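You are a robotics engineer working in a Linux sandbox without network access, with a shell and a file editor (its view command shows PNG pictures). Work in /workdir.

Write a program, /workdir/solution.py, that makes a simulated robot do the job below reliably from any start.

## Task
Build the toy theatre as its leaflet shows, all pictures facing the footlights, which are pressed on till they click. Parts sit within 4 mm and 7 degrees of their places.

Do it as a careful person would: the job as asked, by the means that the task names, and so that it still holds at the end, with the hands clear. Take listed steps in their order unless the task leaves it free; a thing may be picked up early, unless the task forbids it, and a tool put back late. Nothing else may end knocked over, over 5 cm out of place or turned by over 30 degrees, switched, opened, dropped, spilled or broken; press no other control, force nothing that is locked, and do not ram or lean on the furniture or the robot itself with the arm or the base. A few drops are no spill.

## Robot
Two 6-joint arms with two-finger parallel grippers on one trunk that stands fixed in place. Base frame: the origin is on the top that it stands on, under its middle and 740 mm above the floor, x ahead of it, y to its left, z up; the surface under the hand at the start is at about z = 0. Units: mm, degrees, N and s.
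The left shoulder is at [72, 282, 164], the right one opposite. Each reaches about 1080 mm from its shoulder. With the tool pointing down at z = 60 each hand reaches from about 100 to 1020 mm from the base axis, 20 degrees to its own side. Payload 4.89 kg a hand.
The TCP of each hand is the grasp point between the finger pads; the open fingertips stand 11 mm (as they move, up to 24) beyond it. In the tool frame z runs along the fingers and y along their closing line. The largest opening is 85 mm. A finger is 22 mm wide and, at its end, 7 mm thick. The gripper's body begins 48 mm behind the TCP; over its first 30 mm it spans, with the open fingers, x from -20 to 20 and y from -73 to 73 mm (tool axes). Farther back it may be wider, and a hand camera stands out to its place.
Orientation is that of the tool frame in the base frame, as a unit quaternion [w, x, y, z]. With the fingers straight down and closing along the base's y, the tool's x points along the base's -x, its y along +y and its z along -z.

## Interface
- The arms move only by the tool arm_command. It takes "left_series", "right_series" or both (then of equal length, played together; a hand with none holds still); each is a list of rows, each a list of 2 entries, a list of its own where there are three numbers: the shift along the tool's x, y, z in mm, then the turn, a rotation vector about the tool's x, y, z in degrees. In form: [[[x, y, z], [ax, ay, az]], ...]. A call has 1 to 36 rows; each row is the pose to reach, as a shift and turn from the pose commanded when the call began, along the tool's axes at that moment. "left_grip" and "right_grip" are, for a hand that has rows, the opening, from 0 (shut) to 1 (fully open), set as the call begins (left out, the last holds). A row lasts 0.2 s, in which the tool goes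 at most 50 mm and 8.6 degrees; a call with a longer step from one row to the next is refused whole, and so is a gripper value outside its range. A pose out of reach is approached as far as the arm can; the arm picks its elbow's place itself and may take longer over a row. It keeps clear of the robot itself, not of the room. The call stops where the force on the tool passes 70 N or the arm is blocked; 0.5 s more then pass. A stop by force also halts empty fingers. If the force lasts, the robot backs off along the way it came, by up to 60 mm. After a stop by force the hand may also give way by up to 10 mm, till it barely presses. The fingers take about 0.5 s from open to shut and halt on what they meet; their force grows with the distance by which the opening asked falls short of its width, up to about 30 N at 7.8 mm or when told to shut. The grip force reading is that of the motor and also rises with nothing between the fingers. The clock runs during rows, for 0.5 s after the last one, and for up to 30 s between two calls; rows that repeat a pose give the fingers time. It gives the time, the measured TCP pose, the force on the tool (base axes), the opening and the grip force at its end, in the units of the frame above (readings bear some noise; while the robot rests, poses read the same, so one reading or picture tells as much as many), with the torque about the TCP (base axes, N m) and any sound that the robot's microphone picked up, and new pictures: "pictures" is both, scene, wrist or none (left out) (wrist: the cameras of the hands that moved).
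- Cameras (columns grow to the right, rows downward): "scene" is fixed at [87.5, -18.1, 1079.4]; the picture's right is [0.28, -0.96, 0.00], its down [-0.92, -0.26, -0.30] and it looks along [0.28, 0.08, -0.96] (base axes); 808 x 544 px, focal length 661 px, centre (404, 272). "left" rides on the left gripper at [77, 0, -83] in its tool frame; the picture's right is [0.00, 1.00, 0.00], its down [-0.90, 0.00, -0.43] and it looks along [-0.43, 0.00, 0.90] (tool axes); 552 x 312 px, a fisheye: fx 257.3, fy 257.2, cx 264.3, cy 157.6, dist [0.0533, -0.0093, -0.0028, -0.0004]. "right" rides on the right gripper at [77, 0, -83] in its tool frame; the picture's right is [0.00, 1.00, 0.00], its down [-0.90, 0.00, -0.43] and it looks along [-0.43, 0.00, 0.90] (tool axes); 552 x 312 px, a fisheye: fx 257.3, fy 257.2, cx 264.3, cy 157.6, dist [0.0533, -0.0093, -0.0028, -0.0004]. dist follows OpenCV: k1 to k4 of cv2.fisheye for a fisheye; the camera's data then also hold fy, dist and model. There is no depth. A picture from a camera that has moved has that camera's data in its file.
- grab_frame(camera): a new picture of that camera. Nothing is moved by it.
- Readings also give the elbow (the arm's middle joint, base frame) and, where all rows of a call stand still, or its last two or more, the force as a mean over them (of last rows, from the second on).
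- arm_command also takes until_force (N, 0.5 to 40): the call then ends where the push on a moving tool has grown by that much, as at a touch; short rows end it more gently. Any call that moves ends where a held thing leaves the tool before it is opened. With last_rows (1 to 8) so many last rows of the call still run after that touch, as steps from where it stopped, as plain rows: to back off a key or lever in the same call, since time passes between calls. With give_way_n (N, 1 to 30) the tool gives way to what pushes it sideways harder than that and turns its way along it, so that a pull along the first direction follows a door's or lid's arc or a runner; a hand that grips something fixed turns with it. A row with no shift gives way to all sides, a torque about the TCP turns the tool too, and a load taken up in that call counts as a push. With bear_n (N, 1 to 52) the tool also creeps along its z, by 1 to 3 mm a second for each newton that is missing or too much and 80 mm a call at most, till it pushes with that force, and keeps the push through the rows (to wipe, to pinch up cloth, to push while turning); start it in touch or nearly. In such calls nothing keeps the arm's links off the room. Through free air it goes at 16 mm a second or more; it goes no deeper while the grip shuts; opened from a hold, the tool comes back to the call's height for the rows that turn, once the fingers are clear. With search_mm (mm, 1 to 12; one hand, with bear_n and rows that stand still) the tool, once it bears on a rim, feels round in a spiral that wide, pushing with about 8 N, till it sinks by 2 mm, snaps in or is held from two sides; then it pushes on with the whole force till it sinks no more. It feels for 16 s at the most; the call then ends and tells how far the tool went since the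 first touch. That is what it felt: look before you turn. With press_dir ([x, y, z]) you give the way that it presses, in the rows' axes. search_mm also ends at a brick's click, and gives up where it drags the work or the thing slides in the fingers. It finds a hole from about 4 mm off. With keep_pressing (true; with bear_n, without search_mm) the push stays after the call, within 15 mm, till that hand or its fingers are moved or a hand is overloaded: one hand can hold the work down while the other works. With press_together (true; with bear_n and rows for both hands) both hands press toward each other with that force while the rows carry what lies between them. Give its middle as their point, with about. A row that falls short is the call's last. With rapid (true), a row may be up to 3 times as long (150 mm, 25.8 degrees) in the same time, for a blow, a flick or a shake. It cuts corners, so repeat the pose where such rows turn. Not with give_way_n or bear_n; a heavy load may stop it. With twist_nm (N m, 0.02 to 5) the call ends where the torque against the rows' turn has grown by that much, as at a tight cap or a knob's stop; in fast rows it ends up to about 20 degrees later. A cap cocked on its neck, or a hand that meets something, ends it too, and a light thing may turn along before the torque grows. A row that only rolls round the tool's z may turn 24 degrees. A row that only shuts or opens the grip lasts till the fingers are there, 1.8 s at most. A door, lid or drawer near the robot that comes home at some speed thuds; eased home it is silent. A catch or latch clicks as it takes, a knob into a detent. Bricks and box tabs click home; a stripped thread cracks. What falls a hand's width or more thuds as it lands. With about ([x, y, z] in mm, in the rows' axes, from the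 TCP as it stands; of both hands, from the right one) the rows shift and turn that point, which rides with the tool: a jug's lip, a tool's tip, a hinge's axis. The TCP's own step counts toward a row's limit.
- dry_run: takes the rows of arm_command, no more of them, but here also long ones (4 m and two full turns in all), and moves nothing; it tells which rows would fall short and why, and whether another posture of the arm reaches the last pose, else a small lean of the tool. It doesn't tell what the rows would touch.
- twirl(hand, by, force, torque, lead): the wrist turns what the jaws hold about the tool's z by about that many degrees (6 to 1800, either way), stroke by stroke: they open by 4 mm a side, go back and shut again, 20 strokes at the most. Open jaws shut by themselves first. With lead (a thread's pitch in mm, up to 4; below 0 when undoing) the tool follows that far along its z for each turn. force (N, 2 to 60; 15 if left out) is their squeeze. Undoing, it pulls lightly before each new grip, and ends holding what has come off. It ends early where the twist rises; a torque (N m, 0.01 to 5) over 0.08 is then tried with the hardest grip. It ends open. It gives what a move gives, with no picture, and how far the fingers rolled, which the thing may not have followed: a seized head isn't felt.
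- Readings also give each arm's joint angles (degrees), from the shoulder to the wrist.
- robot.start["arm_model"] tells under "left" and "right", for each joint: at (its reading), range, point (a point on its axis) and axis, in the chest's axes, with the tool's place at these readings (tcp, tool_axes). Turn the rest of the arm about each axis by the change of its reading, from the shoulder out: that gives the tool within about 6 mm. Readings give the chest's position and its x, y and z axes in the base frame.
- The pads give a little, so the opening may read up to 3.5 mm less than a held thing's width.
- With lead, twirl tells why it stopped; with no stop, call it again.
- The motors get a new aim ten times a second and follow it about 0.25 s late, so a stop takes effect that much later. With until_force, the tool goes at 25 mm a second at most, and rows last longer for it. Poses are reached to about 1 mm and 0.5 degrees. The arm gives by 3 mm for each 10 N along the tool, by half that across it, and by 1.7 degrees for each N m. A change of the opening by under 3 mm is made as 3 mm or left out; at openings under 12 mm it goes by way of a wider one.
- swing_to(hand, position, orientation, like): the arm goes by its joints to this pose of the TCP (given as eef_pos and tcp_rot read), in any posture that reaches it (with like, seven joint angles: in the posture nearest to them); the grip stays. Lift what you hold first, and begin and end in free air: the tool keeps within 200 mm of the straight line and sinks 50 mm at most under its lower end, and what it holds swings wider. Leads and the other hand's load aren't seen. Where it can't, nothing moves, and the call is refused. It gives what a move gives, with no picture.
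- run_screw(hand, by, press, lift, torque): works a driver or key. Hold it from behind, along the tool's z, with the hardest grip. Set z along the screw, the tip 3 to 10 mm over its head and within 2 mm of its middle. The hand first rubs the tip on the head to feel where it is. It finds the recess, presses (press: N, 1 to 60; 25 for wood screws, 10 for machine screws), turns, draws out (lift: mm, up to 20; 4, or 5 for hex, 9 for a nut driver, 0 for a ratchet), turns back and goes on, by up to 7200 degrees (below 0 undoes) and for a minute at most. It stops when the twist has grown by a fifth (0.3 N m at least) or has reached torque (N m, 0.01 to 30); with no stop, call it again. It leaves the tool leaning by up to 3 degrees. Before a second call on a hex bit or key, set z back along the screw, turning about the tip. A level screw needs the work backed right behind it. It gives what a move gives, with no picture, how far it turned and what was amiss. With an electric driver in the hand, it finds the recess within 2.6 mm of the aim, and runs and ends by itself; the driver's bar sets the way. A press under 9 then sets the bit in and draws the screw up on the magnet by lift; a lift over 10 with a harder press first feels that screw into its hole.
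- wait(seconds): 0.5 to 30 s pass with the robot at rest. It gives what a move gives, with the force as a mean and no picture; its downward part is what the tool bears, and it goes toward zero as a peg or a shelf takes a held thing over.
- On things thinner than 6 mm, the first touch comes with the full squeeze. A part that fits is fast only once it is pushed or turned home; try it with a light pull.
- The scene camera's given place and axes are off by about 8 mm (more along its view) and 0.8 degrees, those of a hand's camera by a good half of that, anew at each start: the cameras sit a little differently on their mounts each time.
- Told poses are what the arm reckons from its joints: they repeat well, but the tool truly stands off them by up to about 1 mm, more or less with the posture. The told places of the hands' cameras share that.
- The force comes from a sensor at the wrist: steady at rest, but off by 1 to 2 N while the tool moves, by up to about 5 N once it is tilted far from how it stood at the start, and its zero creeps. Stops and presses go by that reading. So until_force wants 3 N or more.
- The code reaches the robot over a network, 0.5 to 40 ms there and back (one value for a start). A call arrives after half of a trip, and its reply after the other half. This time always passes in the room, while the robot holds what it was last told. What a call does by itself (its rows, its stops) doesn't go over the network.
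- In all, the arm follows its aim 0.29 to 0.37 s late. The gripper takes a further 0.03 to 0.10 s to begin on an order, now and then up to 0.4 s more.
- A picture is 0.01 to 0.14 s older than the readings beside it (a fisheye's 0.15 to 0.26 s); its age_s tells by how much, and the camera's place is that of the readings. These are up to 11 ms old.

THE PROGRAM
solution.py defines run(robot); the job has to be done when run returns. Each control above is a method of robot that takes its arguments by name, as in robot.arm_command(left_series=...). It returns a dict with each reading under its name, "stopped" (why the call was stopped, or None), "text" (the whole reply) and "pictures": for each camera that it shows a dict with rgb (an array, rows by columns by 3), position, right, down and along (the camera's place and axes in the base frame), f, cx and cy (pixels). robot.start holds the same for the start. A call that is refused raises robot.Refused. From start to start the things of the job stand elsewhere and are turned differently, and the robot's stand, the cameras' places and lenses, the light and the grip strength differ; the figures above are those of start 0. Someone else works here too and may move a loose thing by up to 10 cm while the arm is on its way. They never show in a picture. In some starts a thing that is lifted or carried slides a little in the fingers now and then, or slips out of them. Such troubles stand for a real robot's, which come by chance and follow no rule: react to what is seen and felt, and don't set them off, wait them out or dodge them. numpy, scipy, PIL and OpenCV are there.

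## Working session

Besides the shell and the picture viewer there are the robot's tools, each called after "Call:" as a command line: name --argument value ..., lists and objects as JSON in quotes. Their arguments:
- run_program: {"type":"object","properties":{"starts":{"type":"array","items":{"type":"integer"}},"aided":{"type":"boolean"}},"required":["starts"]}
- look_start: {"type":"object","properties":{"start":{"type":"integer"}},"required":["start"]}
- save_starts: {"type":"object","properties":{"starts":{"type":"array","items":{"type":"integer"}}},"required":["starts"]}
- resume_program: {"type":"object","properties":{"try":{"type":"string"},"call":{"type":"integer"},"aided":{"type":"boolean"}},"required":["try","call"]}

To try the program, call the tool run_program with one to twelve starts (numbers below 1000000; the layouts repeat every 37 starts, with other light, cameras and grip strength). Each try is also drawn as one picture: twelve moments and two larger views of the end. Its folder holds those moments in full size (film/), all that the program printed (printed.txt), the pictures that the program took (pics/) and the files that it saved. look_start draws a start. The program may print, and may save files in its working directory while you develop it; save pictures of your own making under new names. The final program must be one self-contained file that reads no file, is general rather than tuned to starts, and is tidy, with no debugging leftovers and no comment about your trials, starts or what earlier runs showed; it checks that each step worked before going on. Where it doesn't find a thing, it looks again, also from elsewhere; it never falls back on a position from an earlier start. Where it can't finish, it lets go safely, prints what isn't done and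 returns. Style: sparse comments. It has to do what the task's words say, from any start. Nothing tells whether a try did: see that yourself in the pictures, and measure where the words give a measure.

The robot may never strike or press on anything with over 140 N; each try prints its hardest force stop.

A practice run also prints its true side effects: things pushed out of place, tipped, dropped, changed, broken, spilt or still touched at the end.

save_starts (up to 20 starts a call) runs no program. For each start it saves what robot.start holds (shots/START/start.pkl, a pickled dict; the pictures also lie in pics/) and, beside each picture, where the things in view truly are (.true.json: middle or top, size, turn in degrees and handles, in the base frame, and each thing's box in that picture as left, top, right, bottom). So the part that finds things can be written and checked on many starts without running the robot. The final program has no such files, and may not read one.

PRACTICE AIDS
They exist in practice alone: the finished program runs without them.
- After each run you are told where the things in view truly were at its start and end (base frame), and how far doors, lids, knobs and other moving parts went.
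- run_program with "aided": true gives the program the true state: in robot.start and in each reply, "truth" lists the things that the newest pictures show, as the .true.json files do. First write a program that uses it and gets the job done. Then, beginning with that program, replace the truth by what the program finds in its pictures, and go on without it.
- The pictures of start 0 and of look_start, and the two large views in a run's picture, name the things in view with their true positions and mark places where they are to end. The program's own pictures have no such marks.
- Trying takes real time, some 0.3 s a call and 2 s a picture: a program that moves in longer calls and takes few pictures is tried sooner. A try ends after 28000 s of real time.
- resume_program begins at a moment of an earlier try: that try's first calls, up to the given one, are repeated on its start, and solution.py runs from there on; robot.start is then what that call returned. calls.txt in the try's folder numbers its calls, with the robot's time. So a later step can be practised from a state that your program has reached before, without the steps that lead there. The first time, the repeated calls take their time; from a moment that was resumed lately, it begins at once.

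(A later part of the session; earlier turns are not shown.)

```bash
cd /workdir; cat > solution.py <<'E'
import numpy as np, pickle, os, sys
from scipy.spatial.transform import Rotation as Rot
def down(yaw=0,pitch=0):
    return Rot.from_euler('z',yaw,degrees=True)*Rot.from_quat([0,1,0,0])*Rot.from_euler('y',pitch,degrees=True)
def run(robot):
    print(os.getcwd(), os.listdir('.'), os.path.exists('/workdir/shots'), [a for a in dir(robot) if not a.startswith('_')])
    st=dict(robot.start); log=[]
    print(st['truth'])
    def go(h,p,R,pic=None,grip=None):
        nonlocal st
        p0=np.array(st[h+'_eef_pos']); q=st[h+'_tcp_rot']; R0=Rot.from_quat([*q[1:],q[0]])
        d=R0.inv().apply(np.array(p)-p0); rv=(R0.inv()*R).as_rotvec(degrees=True)
        n=int(max(np.linalg.norm(d)/45,np.linalg.norm(rv)/8))+1
        rows=[[list(d*i/n),list(rv*i/n)] for i in range(1,n+1)]
        rows+=[rows[-1]]*2
        kw={h+'_series':rows}
        if pic: kw['pictures']=pic
        if grip is not None: kw[h+'_grip']=grip
        st=robot.arm_command(**kw)
        print(h,p,st[h+'_eef_pos'],st[h+'_tcp_rot'],st['stopped'],st['time'],st[h+'_joint angles'])
        log.append(st)
    go('left',[500,250,300],down())
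    print(st['text'])
    go('right',[480,-250,300],down())
    go('left',[560,100,200],down(0,30),'wrist')
    go('left',[560,-20,200],down(0,30),'wrist')
    go('left',[380,40,200],down(),'wrist')
    print(st.keys(), st['truth'])
    go('left',[350,40,100],down(),'wrist')
    go('left',[270,40,50],down(),'wrist')
    go('left',[270,40,150],down())
    go('left',[314,40,120],down(-80),'wrist')
    go('left',[314,40,220],down(0))
    go('left',[400,279,220],down(0),'wrist')
    go('right',[430,-280,220],down(0),'wrist')
    go('right',[330,-280,130],down(0,20),'wrist')
    go('right',[260,-135,130],down(-77,0),'both')
    print(robot.dry_run(left_series=[[[270,20,200],[0,0,0]]]))
    pickle.dump(log,open('log.pkl','wb'))
E
```

```text
(no output)
```

Call:
run_program --starts '[1]' --aided true

```text
start 1: the program ran to its end; ended at 30 s after 15 calls; force stops 0; side effects: none; picture: runs/004_start1/film.png
truly, at the start (base frame, mm): theatre stage middle [314.0, 40.0, 14.0], turned -87.0 degrees; waves panel middle [291.0, 279.0, 27.0], turned -90.0 degrees; sailing boat figure middle [390.0, -295.0, 44.0], turned -87.0 degrees; whale figure middle [385.0, -195.0, 37.0], turned -87.0 degrees; lighthouse figure middle [457.0, -231.0, 58.0], turned -87.0 degrees; houses panel middle [361.0, 279.0, 41.0], turned -90.0 degrees; fir tree figure middle [460.0, -301.0, 59.0], turned -87.0 degrees; clock tower figure middle [453.0, -161.0, 60.0], turned -87.0 degrees; hills panel middle [431.0, 279.0, 54.0], turned -90.0 degrees; sky panel middle [503.0, 279.0, 68.0], turned -90.0 degrees; pillar middle [395.0, -389.0, 77.0], turned -87.0 degrees; finial middle [196.0, 348.0, 16.0], turned -18.0 degrees; pillar middle [465.0, -386.0,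 77.0], turned -87.0 degrees; finial middle [262.0, 462.0, 25.0], turned -48.0 degrees; theatre header middle [252.0, -135.0, 30.0], turned 13.0 degrees; footlight middle [441.0, 510.0, 8.0], turned 154.0 degrees
truly, at the end (base frame, mm): theatre stage middle [314.0, 40.0, 14.0], turned -87.0 degrees; waves panel middle [291.0, 279.0, 27.0], turned -90.0 degrees; sailing boat figure middle [390.0, -295.0, 44.0], turned -87.0 degrees; whale figure middle [385.0, -195.0, 37.0], turned -87.0 degrees; lighthouse figure middle [457.0, -231.0, 58.0], turned -87.0 degrees; houses panel middle [361.0, 279.0, 41.0], turned -90.0 degrees; fir tree figure middle [460.0, -301.0, 59.0], turned -87.0 degrees; clock tower figure middle [453.0, -161.0, 60.0], turned -87.0 degrees; hills panel middle [431.0, 279.0, 54.0], turned -90.0 degrees; sky panel middle [503.0, 279.0, 68.0], turned -90.0 degrees; pillar middle [395.0, -389.0, 77.0], turned -87.0 degrees; finial middle [196.0, 348.0, 16.0], turned -18.0 degrees; pillar middle [465.0, -386.0, 77.0], turned -87.0 degrees; finial middle [262.0, 462.0, 25.0], turned -48.0 degrees; theatre header middle [252.0, -135.0, 30.0], turned 13.0 degrees; footlight middle [441.0, 510.0, 8.0], turned 154.0 degrees
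 short by 135.0 mm and 0.0 degrees; no clear posture reaches the last pose from here)", 'left hand would fall short': "row 1 (row 1: the arm would meet the robot's body; short by 135.0 mm and 0.0 degrees; no clear posture reaches the last pose from here)", 'truth': [{'name': 'theatre stage', 'centre': [314.0, 40.0, 14.0], 'size': [224.0, 196.0, 28.0], 'yaw': -87.0, 'tilt': 0, 'foot_top_z': [0.0, 28.0]}, {'name': 'waves panel', 'centre': [291.0, 279.0, 27.0], 'size': [168.0, 3.0, 36.0], 'yaw': -90.0, 'tilt': 0, 'foot_top_z': [9.0, 46.0]}, {'name': 'sailing boat figure', 'centre': [390.0, -295.0, 44.0], 'size': [50.0, 3.0, 70.0], 'yaw': -87.0, 'tilt': 0, 'foot_top_z': [9.0, 79.0]}, {'name': 'whale figure', 'centre': [385.0, -195.0, 37.0], 'size': [53.0, 3.0, 56.0], 'yaw': -87.0, 'tilt': 0, 'foot_top_z': [9.0, 65.0]}, {'name': 'lighthouse figure', 'centre': [457.0, -231.0, 58.0], 'size': [30.0, 3.0, 98.0], 'yaw': -87.0, 'tilt': 0, 'foot_top_z': [9.0, 107.0]}, {'name': 'houses panel', 'centre': [361.0, 279.0, 41.0], 'size': [168.0, 3.0, 64.0], 'yaw': -90.0, 'tilt': 0, 'foot_top_z': [9.0, 73.0]}, {'name': 'fir tree figure', 'centre': [460.0, -301.0, 59.0], 'size': [36.0, 3.0, 100.0], 'yaw': -87.0, 'tilt': 0, 'foot_top_z': [9.0, 109.0]}, {'name': 'clock tower figure', 'centre': [453.0, -161.0, 60.0], 'size': [24.0, 3.0, 102.0], 'yaw': -87.0, 'tilt': 0, 'foot_top_z': [9.0, 111.0]}, {'name': 'hills panel', 'centre': [431.0, 279.0, 54.0], 'size': [168.0, 3.0, 90.0], 'yaw': -90.0, 'tilt': 0, 'foot_top_z': [9.0, 99.0]}, {'name': 'sky panel', 'centre': [503.0, 279.0, 68.0], 'size': [168.0, 3.0, 118.0], 'yaw': -90.0, 'tilt': 2, 'foot_top_z': [9.0, 128.0]}, {'name': 'pillar', 'centre': [395.0, -389.0, 77.0], 'size': [18.0, 18.0, 136.0], 'yaw': -87.0, 'tilt': 0, 'foot_top_z': [9.0, 145.0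]}, {'name': 'finial', 'centre': [196.0, 348.0, 16.0], 'size': [17.0, 17.0, 31.0], 'yaw': -18.0, 'tilt': 0, 'foot_top_z': [0.0, 31.0]}, {'name': 'pillar', 'centre': [465.0, -386.0, 77.0], 'size': [18.0, 18.0, 136.0], 'yaw': -87.0, 'tilt': 0, 'foot_top_z': [9.0, 145.0]}, {'name': 'finial', 'centre': [262.0, 462.0, 25.0], 'size': [17.0, 17.0, 31.0], 'yaw': -48.0, 'tilt': 0, 'foot_top_z': [9.0, 40.0]}, {'name': 'theatre header', 'centre': [252.0, -135.0, 30.0], 'size': [220.0, 22.0, 42.0], 'yaw': 13.0, 'tilt': 0, 'foot_top_z': [9.0, 51.0]}, {'name': 'footlight', 'centre': [441.0, 510.0, 8.0], 'size': [16.0, 16.0, 17.0], 'yaw': 154.0, 'tilt': 96, 'foot_top_z': [-4.0, 20.0]}], 'pictures': {}}
```

```bash
cd /workdir; ls -R runs/004_start1 | head -60; cut -c1-420 runs/004_start1/printed.txt | head -50; cat runs/004_start1/calls.txt | cut -c1-200 | head -5
```

```text
runs/004_start1:
calls.txt
film
film.png
log.pkl
pics
printed.txt
solution.py

runs/004_start1/film:
00_0s.png
01_6s.png
02_6s.png
03_11s.png
04_11s.png
05_18s.png
06_18s.png
07_23s.png
08_23s.png
09_30s.png
10_30s.png
11_30s.png

runs/004_start1/pics:
000_left.json
000_left.png
000_right.json
000_right.png
000_scene.json
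000_scene.png
003_left.json
003_left.png
005_left.json
005_left.png
006_left.json
006_left.png
007_left.json
007_left.png
009_left.json
009_left.png
011_left.json
011_left.png
014_left.json
014_left.png
016_right.json
016_right.png
017_right.json
017_right.png
018_right.json
018_right.png
018_scene.json
018_scene.png
/workdir/runs/004_start1 ['.link', 'solution.py', 'printed.txt', 'pics'] True ['Refused', 'start']
[{'name': 'theatre stage', 'centre': [314.0, 40.0, 14.0], 'size': [224.0, 196.0, 28.0], 'yaw': -87.0, 'tilt': 0, 'foot_top_z': [0.0, 28.0]}, {'name': 'waves panel', 'centre': [291.0, 279.0, 27.0], 'size': [168.0, 3.0, 36.0], 'yaw': -90.0, 'tilt': 0, 'foot_top_z': [9.0, 46.0]}, {'name': 'sailing boat figure', 'centre': [390.0, -295.0, 44.0], 'size': [50.0, 3.0, 70.0], 'yaw': -87.0, 'tilt': 0, 'foot_top_z': [9.0, 79.0]
left [500, 250, 300] [499.8, 250.2, 300.0] [0.001, -0.001, 1.0, 0.0] None 1.9 [4.6, -5.1, 0.0, 101.7, 96.7, 90.0, 4.7]
time: 1.9
left_eef_pos: [499.8, 250.2, 300.0]
left_tcp_rot: [0.001, -0.001, 1.0, 0.0]
left_wrist_force: [-0.1, -0.3, 0.0]
left_mean force: [-1.5, -0.64, -0.01]
left_moment: [0.05, 0.01, -0.01]
left_width: 85.1
left_grip_force: 0.0
left_joint angles: [4.6, -5.1, 0.0, 101.7, 96.7, 90.0, 4.7]
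left_elbow: [21.9, 416.1, 587.0]
right_eef_pos: [607.1, -251.1, 308.8]
right_tcp_rot: [0.0, 0.0, 1.0, 0.0]
right_wrist_force: [0.2, -0.1, 0.0]
right_mean force: [0.0, 0.08, -0.05]
right_moment: [0.02, 0.02, 0.0]
right_width: 85.1
right_grip_force: 0.2
right_joint angles: [3.6, 9.0, 0.0, 85.8, 94.8, 90.0, 3.6]
right_elbow: [126.1, -409.0, 584.0]
left joints allow a turn about the tool's z of: [180.0, -170.0]
chest position: [0.1, 0.2, 164.1]
chest axes: [[1.0, 0.0, 0.0], [0.0, 1.0, 0.0], [0.0, 0.0, 1.0]]
right [480, -250, 300] [479.8, -250.3, 299.9] [0.0, 0.0, 1.0, 0.0] None 3.6 [4.8, -7.7, 0.0, 104.1, 96.3, 90.0, 4.8]
left [560, 100, 200] [560.0, 99.8, 200.4] [-0.26, 0.002, 0.966, 0.001] None 5.7 [16.3, 30.3, 0.0, 70.4, 71.5, 82.1, 14.0]
left [560, -20, 200] [560.0, -19.9, 199.8] [-0.26, -0.002, 0.966, 0.0] None 7.4 [25.1, 39.5, 0.0, 55.7, 67.6, 77.6, 22.4]
left [380, 40, 200] [379.7, 40.4, 199.5] [0.002, 0.001, 1.0, -0.001] None 9.4 [34.2, 1.9, 0.0, 110.2, 112.3, 90.0, 34.2]
dict_keys(['stopped', 'text', 'time', 'left_eef_pos', 'left_tcp_rot', 'left_wrist_force', 'left_mean force', 'left_moment', 'left_width', 'left_grip_force', 'left_joint angles', 'left_elbow', 'right_eef_pos', 'right_tcp_rot', 'right_wrist_force', 'right_mean force', 'right_moment', 'right_width', 'right_grip_force', 'right_joint angles', 'right_elbow', "left joints allow a turn about the tool's z of", 'chest position
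left [350, 40, 100] [350.2, 39.9, 100.4] [0.0, 0.0, 1.0, 0.001] None 11.1 [36.4, 7.0, 0.0, 121.3, 128.2, 90.0, 36.3]
left [270, 40, 50] [270.4, 39.6, 49.9] [0.0, 0.0, 1.0, 0.001] None 12.8 [43.1, 7.3, 0.0, 131.1, 138.4, 90.0, 43.1]
left [270, 40, 150] [269.5, 40.4, 150.8] [-0.003, 0.0, 1.0, -0.003] None 14.5 [42.9, -3.8, 0.0, 123.6, 119.9, 89.6, 42.8]
left [314, 40, 120] [314.0, 39.6, 119.7] [0.0, 0.642, 0.767, 0.002] None 17.8 [39.3, 2.4, 0.0, 123.0, 125.5, 90.2, -40.6]
left [314, 40, 220] [314.2, 40.6, 219.7] [0.001, 0.001, 1.0, -0.001] None 20.9 [39.1, -4.8, 0.0, 113.5, 108.9, 90.0, 39.0]
left [400, 279, 220] [399.7, 279.7, 220.0] [0.001, 0.001, 1.0, -0.001] None 23.1 [1.0, -18.7, 0.0, 124.2, 105.6, 89.9, 0.9]
right [430, -280, 220] [429.8, -279.8, 219.8] [0.0, 0.0, 1.0, 0.0] None 24.8 [1.0, -14.0, 0.0, 121.0, 107.0, 90.0, 1.0]
right [330, -280, 130] [330.0, -280.0, 131.1] [-0.172, 0.0, 0.985, 0.001] None 26.5 [0.9, -11.4, 0.0, 130.0, 98.8, 89.6, 0.8]
right [260, -135, 130] [259.8, -135.2, 129.2] [0.0, 0.624, 0.781, -0.002] None 29.6 [32.3, -15.5, 0.0, 136.5, 120.7, 90.1, 109.5]
{'stopped': None, 'text': "left hand would fall short: row 1 (row 1: the arm would meet the robot's body; short by 135.0 mm and 0.0 degrees; no clear posture reaches the last pose from here)", 'left hand would fall short': "row 1 (row 1: the arm would meet the robot's body; short by 135.0 mm and 0.0 degrees; no clear posture reaches the last pose from here)", 'truth': [{'name': 'theatre stage', 'centre': [314.0, 40.0
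1 1.9 s arm_command
2 3.6 s arm_command
3 5.7 s arm_command
4 7.4 s arm_command
5 9.4 s arm_command
```

```bash
cd /workdir; cat > mont.py <<'E'
import sys,cv2,numpy as np
def montage(files,out,scale=1.4,cols=2):
    ims=[]
    for f in files:
        im=cv2.imread(f) if isinstance(f,str) else f
        im=cv2.resize(im,None,fx=scale,fy=scale,interpolation=cv2.INTER_CUBIC)
        if isinstance(f,str): cv2.putText(im,f.split('/')[-1],(5,15),0,.5,(0,255,255),1)
        ims.append(im)
    h=max(i.shape[0] for i in ims); w=max(i.shape[1] for i in ims)
    ims=[cv2.copyMakeBorder(i,0,h-i.shape[0],0,w-i.shape[1],0) for i in ims]
    while len(ims)%cols: ims.append(np.zeros_like(ims[0]))
    cv2.imwrite(out,np.vstack([np.hstack(ims[i:i+cols]) for i in range(0,len(ims),cols)]))
if __name__=='__main__':
    montage(sys.argv[4:],sys.argv[1],float(sys.argv[2]),int(sys.argv[3]))
E
python3 mont.py tmp/a.png 1.45 2 runs/004_start1/pics/0{05,06,07,09,11,14}_left.png runs/004_start1/pics/01{6,7}_right.png;  python3 mont.py tmp/b.png 1.45 2 runs/004_start1/pics/018_right.png runs/004_start1/pics/003_left.png
```

```text
(no output)
```

View /workdir/tmp/a.png

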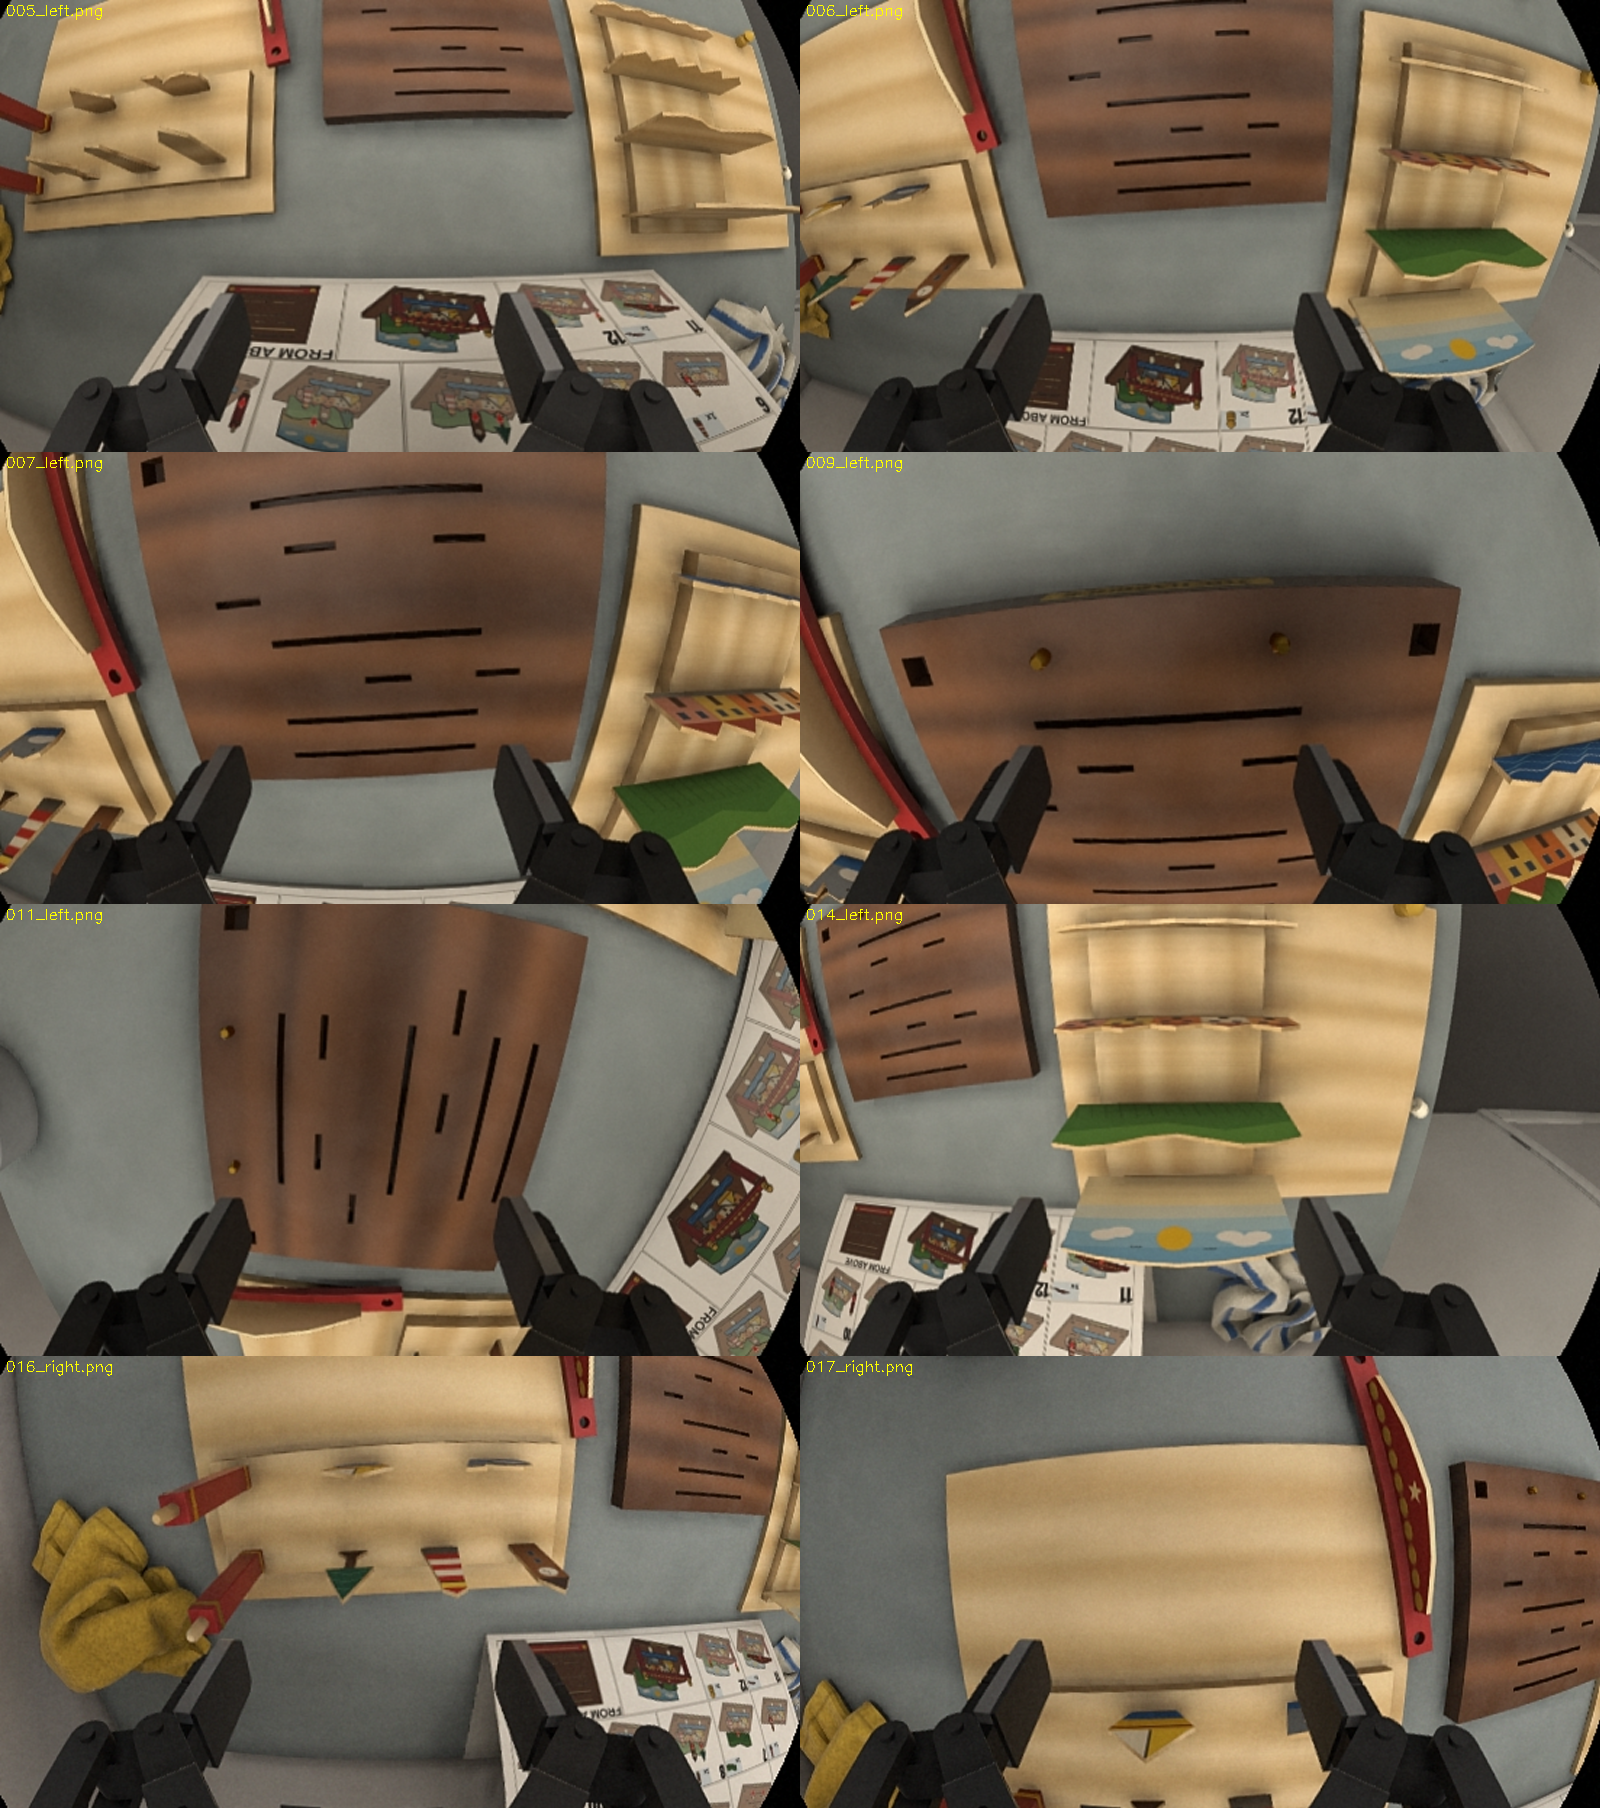

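View /workdir/tmp/b.png

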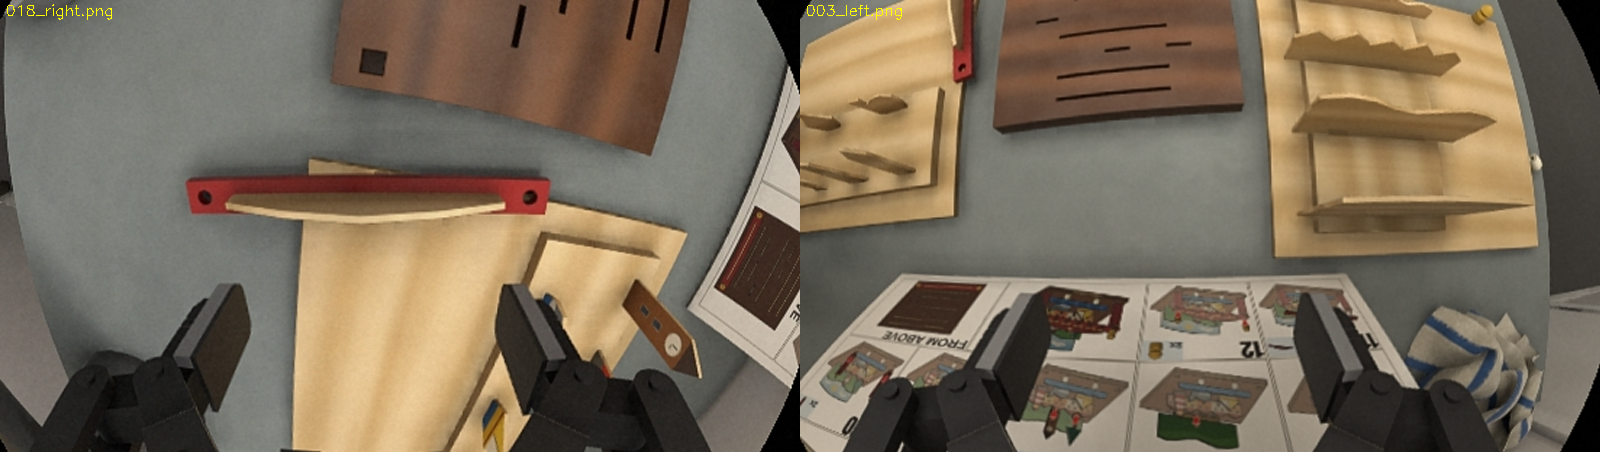

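```bash
cd /workdir; mkdir -p src dev
cat > src/a_geom.py <<'E'
import itertools
import math

import cv2
import numpy as np
from scipy import ndimage
from scipy.optimize import least_squares
from scipy.spatial.transform import Rotation

# ---------------------------------------------------------------- geometry
# Poses are 4x4 matrices, lengths mm, angles degrees.

X, Y, Z = np.eye(3)


def pose(R=None, p=(0, 0, 0)):
    T = np.eye(4)
    if R is not None:
        T[:3, :3] = R
    T[:3, 3] = p
    return T


def shift(x, y=None, z=None):
    return pose(None, x if y is None else (x, y, z))


def turn(axis, angle):
    x, y, z = axis
    K = np.array([[0, -z, y], [z, 0, -x], [-y, x, 0]], float)
    a = math.radians(angle)
    return pose(np.eye(3) + math.sin(a) * K + (1 - math.cos(a)) * K @ K)


def twist(v):
    """Pose from three shifts and a rotation vector."""
    a = math.sqrt(v[3] ** 2 + v[4] ** 2 + v[5] ** 2)
    T = turn(np.asarray(v[3:6]) / a, a) if a > 1e-12 else np.eye(4)
    T[:3, 3] = v[:3]
    return T


def untwist(T):
    return np.r_[T[:3, 3], Rotation.from_matrix(T[:3, :3]).as_rotvec(degrees=True)]


def flat(x, y, yaw, z=0.0):
    return shift(x, y, z) @ turn(Z, yaw)


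def inv(T):
    return pose(T[:3, :3].T, -T[:3, :3].T @ T[:3, 3])


def apply(T, P):
    return np.asarray(P, float) @ T[:3, :3].T + T[:3, 3]


def yaw_of(T):
    return math.degrees(math.atan2(T[1, 0], T[0, 0]))


def wrap(a):
    return (a + 180) % 360 - 180


def norm(v):
    return float(np.linalg.norm(v))


def unit(v):
    return np.asarray(v, float) / (np.linalg.norm(v, axis=-1, keepdims=True) + 1e-12)


def angle(u, v):
    return math.degrees(math.acos(np.clip(unit(u) @ unit(v), -1, 1)))


DOWN = turn(Y, 180)


def down(p, yaw=0.0, lean=0.0):
    """Tool pose with the fingers down; a positive lean lifts the camera's side."""
    return shift(p) @ turn(Z, yaw) @ DOWN @ turn(Y, lean)


class View:
    """One picture with its camera. `mount` holds that camera's correction, shared by all its pictures."""

    def __init__(self, picture, mount, tool=None, width=None):
        self.rgb = np.asarray(picture["rgb"], np.float32)
        self.h, self.w = self.rgb.shape[:2]
        U, _, Vt = np.linalg.svd(np.column_stack([picture[k] for k in ("right", "down", "along")]))
        self.told = pose(U @ Vt, picture["position"])
        self.f = np.array([picture["f"], picture.get("fy", picture["f"])], float)
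        self.c = np.array([picture["cx"], picture["cy"]], float) - 0.5
        self.dist = np.array(picture["dist"], float) if picture.get("model") == "fisheye" else None
        self.mount, self.tool, self.width = mount, tool, width

    @property
    def T(self):
        return self.told @ twist(self.mount)

    def bend(self, th):
        k, t2 = self.dist, th * th
        return th * (1 + t2 * (k[0] + t2 * (k[1] + t2 * (k[2] + t2 * k[3]))))

    def project(self, P, T=None):
        T = self.T if T is None else T
        Q = (np.asarray(P, float) - T[:3, 3]) @ T[:3, :3]
        if self.dist is None:
            return Q[..., :2] / np.maximum(Q[..., 2:], 1e-3) * self.f + self.c
        r = np.hypot(Q[..., 0], Q[..., 1]) + 1e-9
        th = np.minimum(np.arctan2(r, Q[..., 2]), 1.5)
        return Q[..., :2] * (self.bend(th) / r)[..., None] * self.f + self.c

    def rays(self, uv):
        m = (np.asarray(uv, float) - self.c) / self.f
        r = np.linalg.norm(m, axis=-1) + 1e-9
        if self.dist is None:
            th = np.arctan(r)
        else:
            grid = np.linspace(0, 1.5, 600)
            th = np.interp(r, self.bend(grid), grid)
        d = np.concatenate([m * (np.sin(th) / r)[..., None], np.cos(th)[..., None]], -1)
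        return d @ self.T[:3, :3].T

    def on_level(self, uv, z):
        d, o = self.rays(uv), self.T[:3, 3]
        return o + d * ((z - o[2]) / np.minimum(d[..., 2], -1e-3))[..., None]

    def sample(self, uv, image=None):
        uv = np.asarray(uv, np.float32)
        grid = uv if uv.ndim == 3 else uv.reshape(1, -1, 2)
        image = self.rgb if image is None else image
        out = cv2.remap(image, np.ascontiguousarray(grid), None, cv2.INTER_LINEAR, borderMode=cv2.BORDER_REPLICATE)
        return out.reshape(uv.shape[:-1] + image.shape[2:])
E
cat > dev/m1.py <<'E'
import sys,pickle; sys.path[:0]=['/workdir/src','/workdir']
from a_geom import *
from mont import montage
log=pickle.load(open('/workdir/runs/004_start1/log.pkl','rb'))
ims=[]
for i in (5,6,8):
    v=View(log[i]['pictures']['left'],np.zeros(6))
    S=flat(314,40,3)
    xs=np.arange(110,-110,-.33); ys=np.arange(125,-125,-.33)
    G=np.stack(np.broadcast_arrays(xs[:,None],ys[None,:],18.),-1)
    im=v.sample(v.project(apply(S,G)))
    im=np.clip(im[...,::-1]*1.6,0,255).astype(np.uint8).copy()
    for t in range(-100,101,20):
        cv2.putText(im,str(t),(0,int((110-t)/.33)+4),0,.4,(0,255,255)); cv2.line(im,(30,int((110-t)/.33)),(40,int((110-t)/.33)),(0,255,255))
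        cv2.putText(im,str(t),(int((125-t)/.33)-8,12),0,.4,(0,255,255)); cv2.line(im,(int((125-t)/.33),15),(int((125-t)/.33),25),(0,255,255))
    ims.append(im)
montage(ims[:1]+ims[2:],'/workdir/tmp/a.png',1,2)
E
python3 dev/m1.py
```

```text
(no output)
```

View /workdir/tmp/a.png

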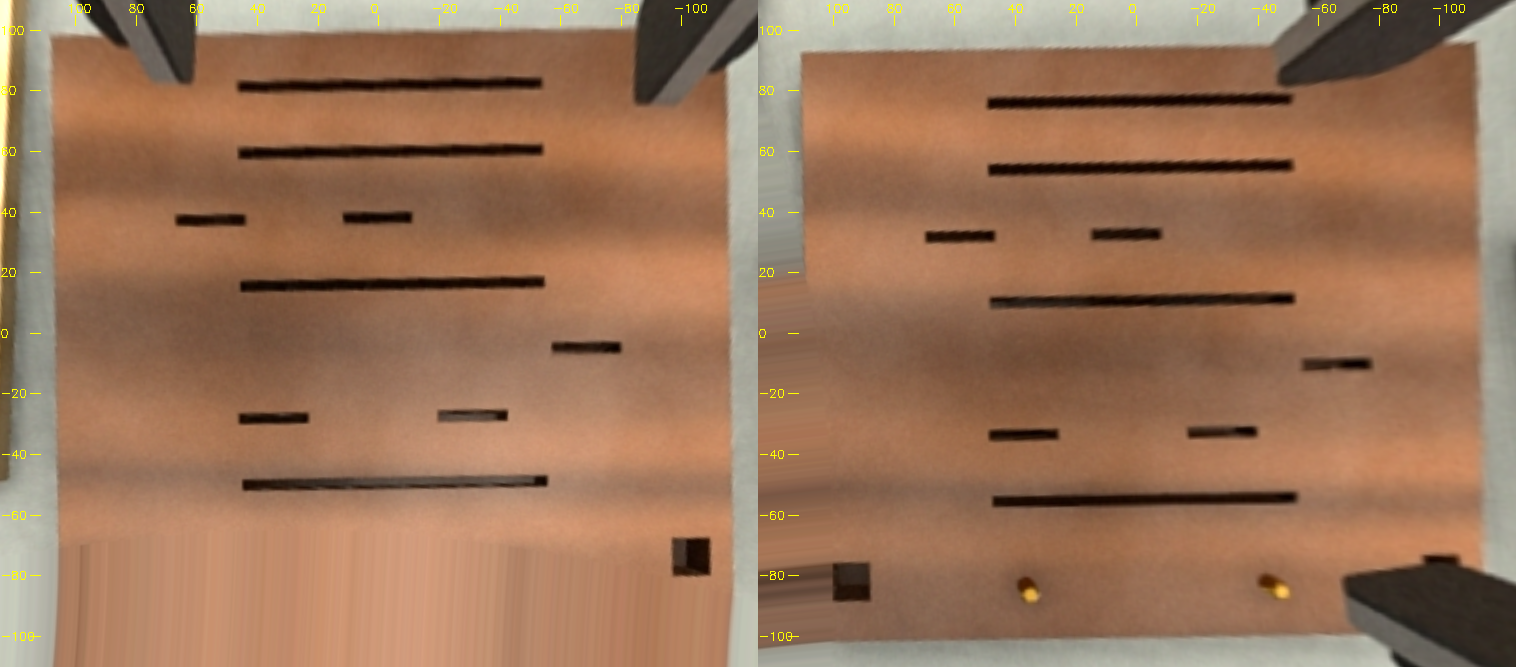

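```bash
cd /workdir; cat > src/b_arm.py <<'E'


# ---------------------------------------------------------------- arms

MIRROR = np.diag([1.0, -1.0, 1.0, 1.0])
SHOULDER_Z, UPPER, FORE, ASIDE, WRIST, TOOL = 164.0, 425.0, 392.0, 134.0, 100.0, 242.0


class Blocked(Exception):
    """A step cannot go on as planned."""


class Hand:
    """One arm: its readings, its kinematics and its basic moves."""

    def __init__(self, rig, name):
        self.rig, self.name = rig, name
        model = rig.last["arm_model"][name]
        self.flip = MIRROR if name == "left" else np.eye(4)
        self.base = np.array([*model["point"][0][:2], 0.0])
        self.limits = np.delete(np.array(model["range"], float), 2, 0) + [3, -3]
        self.mount = np.zeros(6)

    def reading(self, key):
        return self.rig.last[f"{self.name}_{key}"]

    @property
    def T(self):
        w, x, y, z = self.reading("tcp_rot")
        return pose(Rotation.from_quat([x, y, z, w]).as_matrix(), self.reading("eef_pos"))

    @property
    def q(self):
        return np.delete(np.array(self.reading("joint angles"), float), 2)

    @property
    def width(self):
        return float(self.reading("width"))

    @property
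    def force(self):
        return np.array(self.rig.last.get(f"{self.name}_mean force", self.reading("wrist_force")), float)

    def frames(self, q):
        """Tool pose and the capsules (ends, radius) of the links."""
        a, b, c, d, e, f = np.radians(q)
        u, v = np.array([math.cos(a), math.sin(a), 0]), np.array([-math.sin(a), math.cos(a), 0])
        foot = apply(self.flip, self.base)
        top = foot + SHOULDER_Z * Z
        elbow = top + UPPER * (math.sin(b) * u + math.cos(b) * Z)
        wrist = elbow + FORE * (math.sin(b + c) * u + math.cos(b + c) * Z)
        phi = b + c - d
        w, n = math.cos(phi) * u - math.sin(phi) * Z, -math.sin(phi) * u - math.cos(phi) * Z
        z = n * math.sin(e) + v * math.cos(e)
        x = -w * math.cos(f) + np.cross(z, -w) * math.sin(f)
        knuckle = wrist + ASIDE * v
        centre = knuckle + WRIST * w
        T = pose(np.column_stack([x, np.cross(z, x), z]), centre + TOOL * z)
        ends = np.array([[foot, top + 20 * Z], [top + 38 * v, top + 158 * v], [top + 138 * v, elbow + 138 * v],
                         [elbow + 27 * v, elbow + 147 * v], [elbow + 7 * v, wrist + 7 * v],
                         [wrist - 13 * v, wrist + 127 * v], [knuckle - 20 * w, centre], [centre - 20 * z, centre + 100 * z]])
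        return self.flip @ T @ self.flip, apply(self.flip, ends)

    def fk(self, q):
        return self.frames(q)[0]

    def ik(self, T):
        """Joint angles with the elbow up and the wrist ahead of the forearm, or None."""
        T = self.flip @ T @ self.flip
        x, z = T[:3, 0], T[:3, 2]
        W = T[:3, 3] - TOOL * z - apply(self.flip, self.base) - SHOULDER_Z * Z
        r = math.hypot(W[0], W[1])
        if r < ASIDE + 8:
            return None
        a = math.atan2(W[1], W[0]) - math.asin(ASIDE / r)
        u, v = np.array([math.cos(a), math.sin(a), 0]), np.array([-math.sin(a), math.cos(a), 0])
        e = math.acos(np.clip(z @ v, -1, 1))
        phi = math.atan2(-z @ u, -z[2])
        w = math.cos(phi) * u - math.sin(phi) * Z
        s, h = (W - WRIST * w) @ u, (W - WRIST * w)[2]
        k = (s * s + h * h - UPPER ** 2 - FORE ** 2) / (2 * UPPER * FORE)
        if not -1 < k < 0.985 or math.sin(e) < 0.25:
            return None
        c = math.acos(k)
        b = math.atan2(s, h) - math.atan2(FORE * math.sin(c), UPPER + FORE * k)
        q = np.degrees([a, b, c, b + c - phi, e, math.atan2(x @ np.cross(z, -w), -x @ w)])
        return q if np.all((q > self.limits[:, 0]) & (q < self.limits[:, 1])) else None

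    def play(self, poses, grip=None, look=False, rest=0, **options):
        """Go through the poses, one row each; `grip` is an opening in mm."""
        poses = list(poses) + [poses[-1]] * (rest + 2 * look)
        if grip is not None:
            options[f"{self.name}_grip"] = float(np.clip(grip / 85, 0, 1))
        while poses:
            start, rows = inv(self.T), []
            for T in poses[:36]:
                step = untwist(start @ T)
                if rows and norm(step[3:]) > 165:
                    break
                rows.append([step[:3].round(3).tolist(), step[3:].round(3).tolist()])
            poses = poses[len(rows):]
            if look and not poses:
                options["pictures"] = "wrist"
            self.rig.call("arm_command", **{f"{self.name}_series": rows}, **options)
            if self.rig.last["stopped"]:
                break
        return self.rig.last["stopped"]

    def line(self, goal, step=40.0, **options):
        return self.play(between(self.T, goal, step), **options)

    def settle(self, goal, within=0.15):
        for _ in range(3):
            off = untwist(inv(self.T) @ goal)
            if norm(off[:3]) < within and norm(off[3:]) < 0.15:
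                return
            self.line(goal, rest=1)

    def grip(self, width):
        self.play([self.T], grip=width, rest=3)

    def view(self):
        picture = self.rig.last.get("pictures", {}).get(self.name)
        if picture is None:
            picture = self.rig.call("grab_frame", camera=self.name)["pictures"][self.name]
        return View(picture, self.mount, self.T, self.width)


def between(A, B, step=40.0):
    """Poses on the straight way from A to B, without A."""
    d = untwist(inv(A) @ B)
    n = max(1, math.ceil(max(norm(d[:3]) / step, norm(d[3:]) / min(7.5, step))))
    return [A @ twist(d * i / n) for i in range(1, n + 1)]


class Rig:
    """The robot with its latest readings."""

    def __init__(self, robot):
        self.robot, self.last = robot, dict(robot.start)
        self.left, self.right = Hand(self, "left"), Hand(self, "right")

    def call(self, name, **arguments):
        reply = getattr(self.robot, name)(**arguments)
        if name == "grab_frame":
            self.last["pictures"] = {**self.last.get("pictures", {}), **reply["pictures"]}
        elif name != "dry_run":
            self.last = {"arm_model": self.last["arm_model"], **reply}
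        return reply

    def other(self, hand):
        return self.right if hand is self.left else self.left
E
cat > dev/load.py <<'E'
import glob,pickle,sys
sys.path.insert(0,'/workdir')
for _f in sorted(glob.glob('/workdir/src/[a-y]_*.py')):
    exec(compile(open(_f).read(),_f,'exec'),globals())
from mont import montage
class Fake:
    def __init__(s,n): s.start=pickle.load(open(f'/workdir/shots/{n}/start.pkl','rb'))
def jpath(h,G):
    q0,q1=h.ik(h.T),h.ik(G)
    n=2
    while True:
        P=[h.fk(q0+(q1-q0)*i/n) for i in range(n+1)]
        d=[untwist(inv(a)@b) for a,b in zip(P,P[1:])]
        if max(norm(x[:3]) for x in d)<45 and max(norm(x[3:]) for x in d)<8: return P[1:]
        n+=1
E
cat > dev/t1.py <<'E'
exec(open('/workdir/dev/load.py').read())
log=pickle.load(open('/workdir/runs/004_start1/log.pkl','rb'))
rig=Rig(Fake(1))
for l in log[2::2]:
    rig.last.update(l)
    for h in (rig.left,rig.right):
        print(h.name,(h.ik(h.T)-h.q).round(2),untwist(inv(h.T)@h.fk(h.q)).round(1))
E
python3 dev/t1.py
```

```text
left [-0.03 -0.07  0.07  0.03 -0.02 -0.03] [-0.2 -0.3  0.2 -0.   0.  -0. ]
right [-0.05  0.    0.02  0.02  0.    0.07] [ 0.1  0.3 -0.2 -0.   0.  -0.1]
left [ 0.05 -0.05  0.09  0.09  0.03 -0.07] [-0.4  0.  -0.1 -0.   0.1 -0.1]
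right [ 0.03 -0.08  0.    0.03  0.    0.03] [-0.2 -0.2  0.6  0.   0.1 -0. ]
left [0.05 0.02 0.06 0.   0.08 0.05] [-0.5 -0.5 -0.5  0.1 -0.  -0. ]
right [0.02 0.02 0.01 0.02 0.   0.02] [ 0.  -0.2 -0.2 -0.   0.   0. ]
left [ 0.06  0.03 -0.05 -0.13  0.03  0.1 ] [ 0.   0.4 -0.  -0.  -0.1  0. ]
right [ 0.01 -0.07  0.01  0.04  0.    0.01] [-0.1 -0.   0.5  0.   0.1 -0. ]
left [-0.02  0.01 -0.01  0.02 -0.01 -0.04] [ 0.2 -0.1  0.  -0.   0.  -0. ]
right [ 0.02 -0.07  0.01  0.04  0.    0.02] [-0.1 -0.1  0.5  0.   0.1 -0. ]
left [-0.    0.02 -0.01  0.02 -0.01 -0.02] [ 0.2  0.   0.  -0.   0.  -0. ]
right [-0.    0.01  0.04  0.05 -0.02  0.02] [-0.  -0.  -0.3  0.  -0.  -0. ]
```

```bash
cd /workdir; cat >> dev/load.py <<'E'
CAM=pose(np.column_stack([[0,1,0],[-.9026,0,-.4305],[-.4305,0,.9026]]),(77,0,-83))
def eye_pose(target,az,el,d):
    R=down((0,0,0),az,-(90-el-25.5)); C=R@CAM
    return shift(np.array(target)-C[:3,2]*d-C[:3,3])@R
E
cat > solution.py <<'E'
exec(open('/workdir/dev/load.py').read())
def run(robot):
    rig=Rig(robot); L,R=rig.left,rig.right; data=[]
    truth=robot.start['truth']; tr={t['name']:t for t in truth}
    def go(h,G,tag=None,**k):
        if h.ik(G) is None: print('no ik',tag); return
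        s=h.play(jpath(h,G),look=tag is not None,**k)
        if s or norm(h.T[:3,3]-G[:3,3])>3: print(tag,s,rig.last['text'][:200])
        if tag: keep(h,tag)
    def keep(h,tag):
        data.append(dict(tag=tag,hand=h.name,pic=rig.last['pictures'][h.name],T=h.T,w=h.width,To=rig.other(h).T,wo=rig.other(h).width,truth=rig.last.get('truth')))
    try:
        go(L,down((450,300,300))); go(R,down((450,-300,300)))
        for h in (L,R):
            sg=1 if h is L else -1
            for az,el,d in ((0,70,230),(0,64,150),(-90*sg,64,160),(90*sg,64,160),(-135*sg,70,200),(-45*sg,45,200)):
                go(h,eye_pose((314,40,18),az,el,d+30),'stage')
            go(h,down((450,300*sg,300)))
        for y in (150,40,-70):
            go(L,eye_pose((610,y,120),0,35,200),'leaf')
        go(L,down((400,300,300)))
        for w in (0,10,20,30,50,85):
            L.play([L.T],grip=w,rest=4,look=True); keep(L,'grip'); print(w,L.width,L.reading('grip_force'))
        for n,p in (('fin',(262,462,25)),('foot',(441,510,8))):
            for az in (0,-60,-120):
                go(L,eye_pose(p,az,64,170),n)
        go(L,down((400,300,300)))
        for n,t in tr.items():
            if not ('panel' in n or 'figure' in n or n in('pillar','theatre header')): continue
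            h=L if 'panel' in n else R; e=rig.other(h); sg=1 if h is L else -1
            yaw=t['yaw']+90-90*sg
            if n=='theatre header': yaw=t['yaw']
            depth={'pillar':45}.get(n,18)
            p=np.array([*t['centre'][:2],t['foot_top_z'][1]-depth+24.3])
            go(h,down((*p[:2],240),yaw),'over '+n,grip=40 if n=='pillar' else 25)
            h.line(down(p,yaw),look=True); h.settle(down(p,yaw))
            h.grip(0); print(n,'w',h.width,h.reading('grip_force'),h.force)
            h.line(down(p+[0,0,25],yaw),step=5,look=True); keep(h,'held '+n); print('  ',h.force)
            h.line(down((*p[:2],240),yaw))
            c=np.array([380,130*sg,240]); go(h,down(c,0))
            mid=c-[0,0,p[2]-t['centre'][2]]
            go(e,eye_pose(mid,90*sg,25,190),'front '+n)
            go(e,eye_pose(mid,90*sg-30*sg,25,190),'side '+n)
            go(e,down((450,-300*sg,300)))
            go(h,down((*p[:2],240),yaw))
            h.line(down(p+[0,0,20],yaw)); h.settle(down(p+[0,0,20],yaw))
            s=h.line(down(p,yaw),step=4,until_force=5); print('   back',s,h.T[2,3]-p[2],h.force)
            h.grip(35); h.line(down((*p[:2],240),yaw)); go(h,down((450,300*sg,300)),grip=85)
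    finally:
        pickle.dump(data,open('data.pkl','wb'))
E
```

```text
(no output)
```

Call:
run_program --starts '[1]' --aided true

```text
start 1: the program ran to its end; ended at 543 s after 267 calls; force stops 0; side effects: th light0 on the floor; picture: runs/005_start1/film.png
truly, at the start (base frame, mm): theatre stage middle [314.0, 40.0, 14.0], turned -87.0 degrees; waves panel middle [291.0, 279.0, 27.0], turned -90.0 degrees; sailing boat figure middle [390.0, -295.0, 44.0], turned -87.0 degrees; whale figure middle [385.0, -195.0, 37.0], turned -87.0 degrees; lighthouse figure middle [457.0, -231.0, 58.0], turned -87.0 degrees; houses panel middle [361.0, 279.0, 41.0], turned -90.0 degrees; fir tree figure middle [460.0, -301.0, 59.0], turned -87.0 degrees; clock tower figure middle [453.0, -161.0, 60.0], turned -87.0 degrees; hills panel middle [431.0, 279.0, 54.0], turned -90.0 degrees; sky panel middle [503.0, 279.0, 68.0], turned -90.0 degrees; pillar middle [395.0, -389.0, 77.0], turned -87.0 degrees; finial middle [196.0, 348.0, 16.0], turned -18.0 degrees; pillar middle [465.0, -386.0, 77.0], turned -87.0 degrees; finial middle [262.0, 462.0, 25.0], turned -48.0 degrees; theatre header middle [252.0, -135.0, 30.0], turned 13.0 degrees; footlight middle [441.0, 510.0, 8.0], turned 154.0 degrees
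truly, at the end (base frame, mm): theatre stage middle [298.0, 150.0, 14.0], turned -100.0 degrees; waves panel middle [308.0, 364.0, 27.0], turned -100.0 degrees; sailing boat figure middle [312.0, -168.0, 19.0], turned -17.0 degrees; whale figure middle [361.0, -60.0, 37.0], turned -100.0 degrees; lighthouse figure middle [420.0, -117.0, 60.0], turned -100.0 degrees; houses panel middle [376.0, 351.0, 41.0], turned -100.0 degrees; fir tree figure middle [408.0, -180.0, 59.0], turned -100.0 degrees; clock tower figure middle [436.0, -48.0, 61.0], turned -101.0 degrees; hills panel middle [365.0, 97.0, 22.0], turned 20.0 degrees; sky panel middle [453.0, 336.0, 24.0], turned -100.0 degrees; pillar middle [337.0, -240.0, 83.0], turned -100.0 degrees; finial middle [196.0, 348.0, 16.0], turned -18.0 degrees; pillar middle [394.0, -264.0, 77.0], turned -100.0 degrees; finial middle [312.0, 549.0, 25.0], turned -59.0 degrees; theatre header middle [247.0, 29.0, 30.0], turned -11.0 degrees; footlight middle [124.0, 162.0, 9.0], turned -53.0 degrees
the tool got 16.900000000000006 [-0.9 -0.5  0.7]
sailing boat figure w 3.0 32.0 [-0.23 -0.23 -0.31]
   [-0.01 -0.82 -0.7 ]
   back None 0.29999999999999716 [ 0.2 -1.1  0.7]
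whale figure w 3.0 31.6 [ 0.5  -0.42  0.81]
   [-0.1  -0.77 -0.03]
None None time: 206.7
left_eef_pos: [449.4, 300.4, 303.0]
left_tcp_rot: [0.002, -0.002, 1.0, 0.002]
left_wrist_force: [-1.2, -0.9, 0.2]
left_moment: [0.15, -0.14, -0.02]
left_width: 84.7
left_grip_force: 0.0
le
   back None 0.10000000000000853 [ 0.2 -0.8  1.4]
lighthouse figure w 3.0 32.2 [-0.42 -0.04  0.09]
   [ 0.18 -0.21  0.51]
   back None 0.5 [-0.4 -1.   2.5]
houses panel w 3.0 31.8 [-0.29 -0.66  0.37]
   [-0.3 -0.4  0.5]
   back stopped in row 4 (left hand): the force on the tool changed by as much as was asked; the commanded pose now lies on the row's line, as far along as the tool got 13.799999999999997 [-0.3 -0.4  1.6]
fir tree figure w 3.0 32.0 [ 0.57 -0.22  1.19]
   [ 0.54 -1.07 -0.28]
   back None 0.4000000000000057 [-0.4 -0.1  0.7]
clock tower figure w 3.0 32.0 [1.44 0.45 1.41]
   [ 0.61 -0.33 -0.03]
   back stopped in row 5 (right hand): the force on the tool changed by as much as was asked; the commanded pose now lies on the row's line, as far along as the tool got 11.000000000000014 [-1.  -0.5  3.1]
hills panel w 3.0 31.8 [-0.03 -0.3   0.27]
   [-0.26 -0.22 -0.88]
None stopped in row 8 (left hand): the held thing left the tool; the commanded pose is now the measured one time: 402.4
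left_eef_pos: [408.4, 187.9, 240.3]
left_tcp_rot: [-0.001, 0.304, 0.953, 0.001]
left_wrist_force: [0.1, 0.5, -0.2]
left_moment: [-0.07, 0.02, 0.0]
left_width: 0.0
left_grip_force: 27.6
lef
   back None -0.5999999999999943 [-0.4 -0.7  0. ]
sky panel w 3.0 31.5 [-1.45 -0.19  0.24]
   [-0.28 -0.2  -0.64]
   back stopped in row 4 (left hand): the force on the tool changed by as much as was asked; the commanded pose now lies on the row's line, as far along as the tool got 13.399999999999977 [ 0.2 -0.4  0.5]
pillar w 18.1 36.5 [ 2.76 -0.15  1.95]
   [ 0.91  0.39 -4.14]
None stopped in row 12 (right hand): the held thing left the tool; the commanded pose is now the measured one time: 482.6
left_eef_pos: [450.3, 299.6, 299.3]
left_tcp_rot: [0.002, -0.003, 1.0, -0.002]
left_wrist_force: [0.4, 0.1, 0.0]
left_moment: [-0.03, 0.05, -0.01]
left_width: 84.7
left_grip_force: 0.1
lef
   back None 0.10000000000000853 [0.8 0.  0.9]
theatre header w 0.0 27.4 [ 0.24 -0.14 -0.03]
   [ 1.03  0.   -0.06]
   back None 0.4000000000000057 [0.9 0.2 0.6]
```

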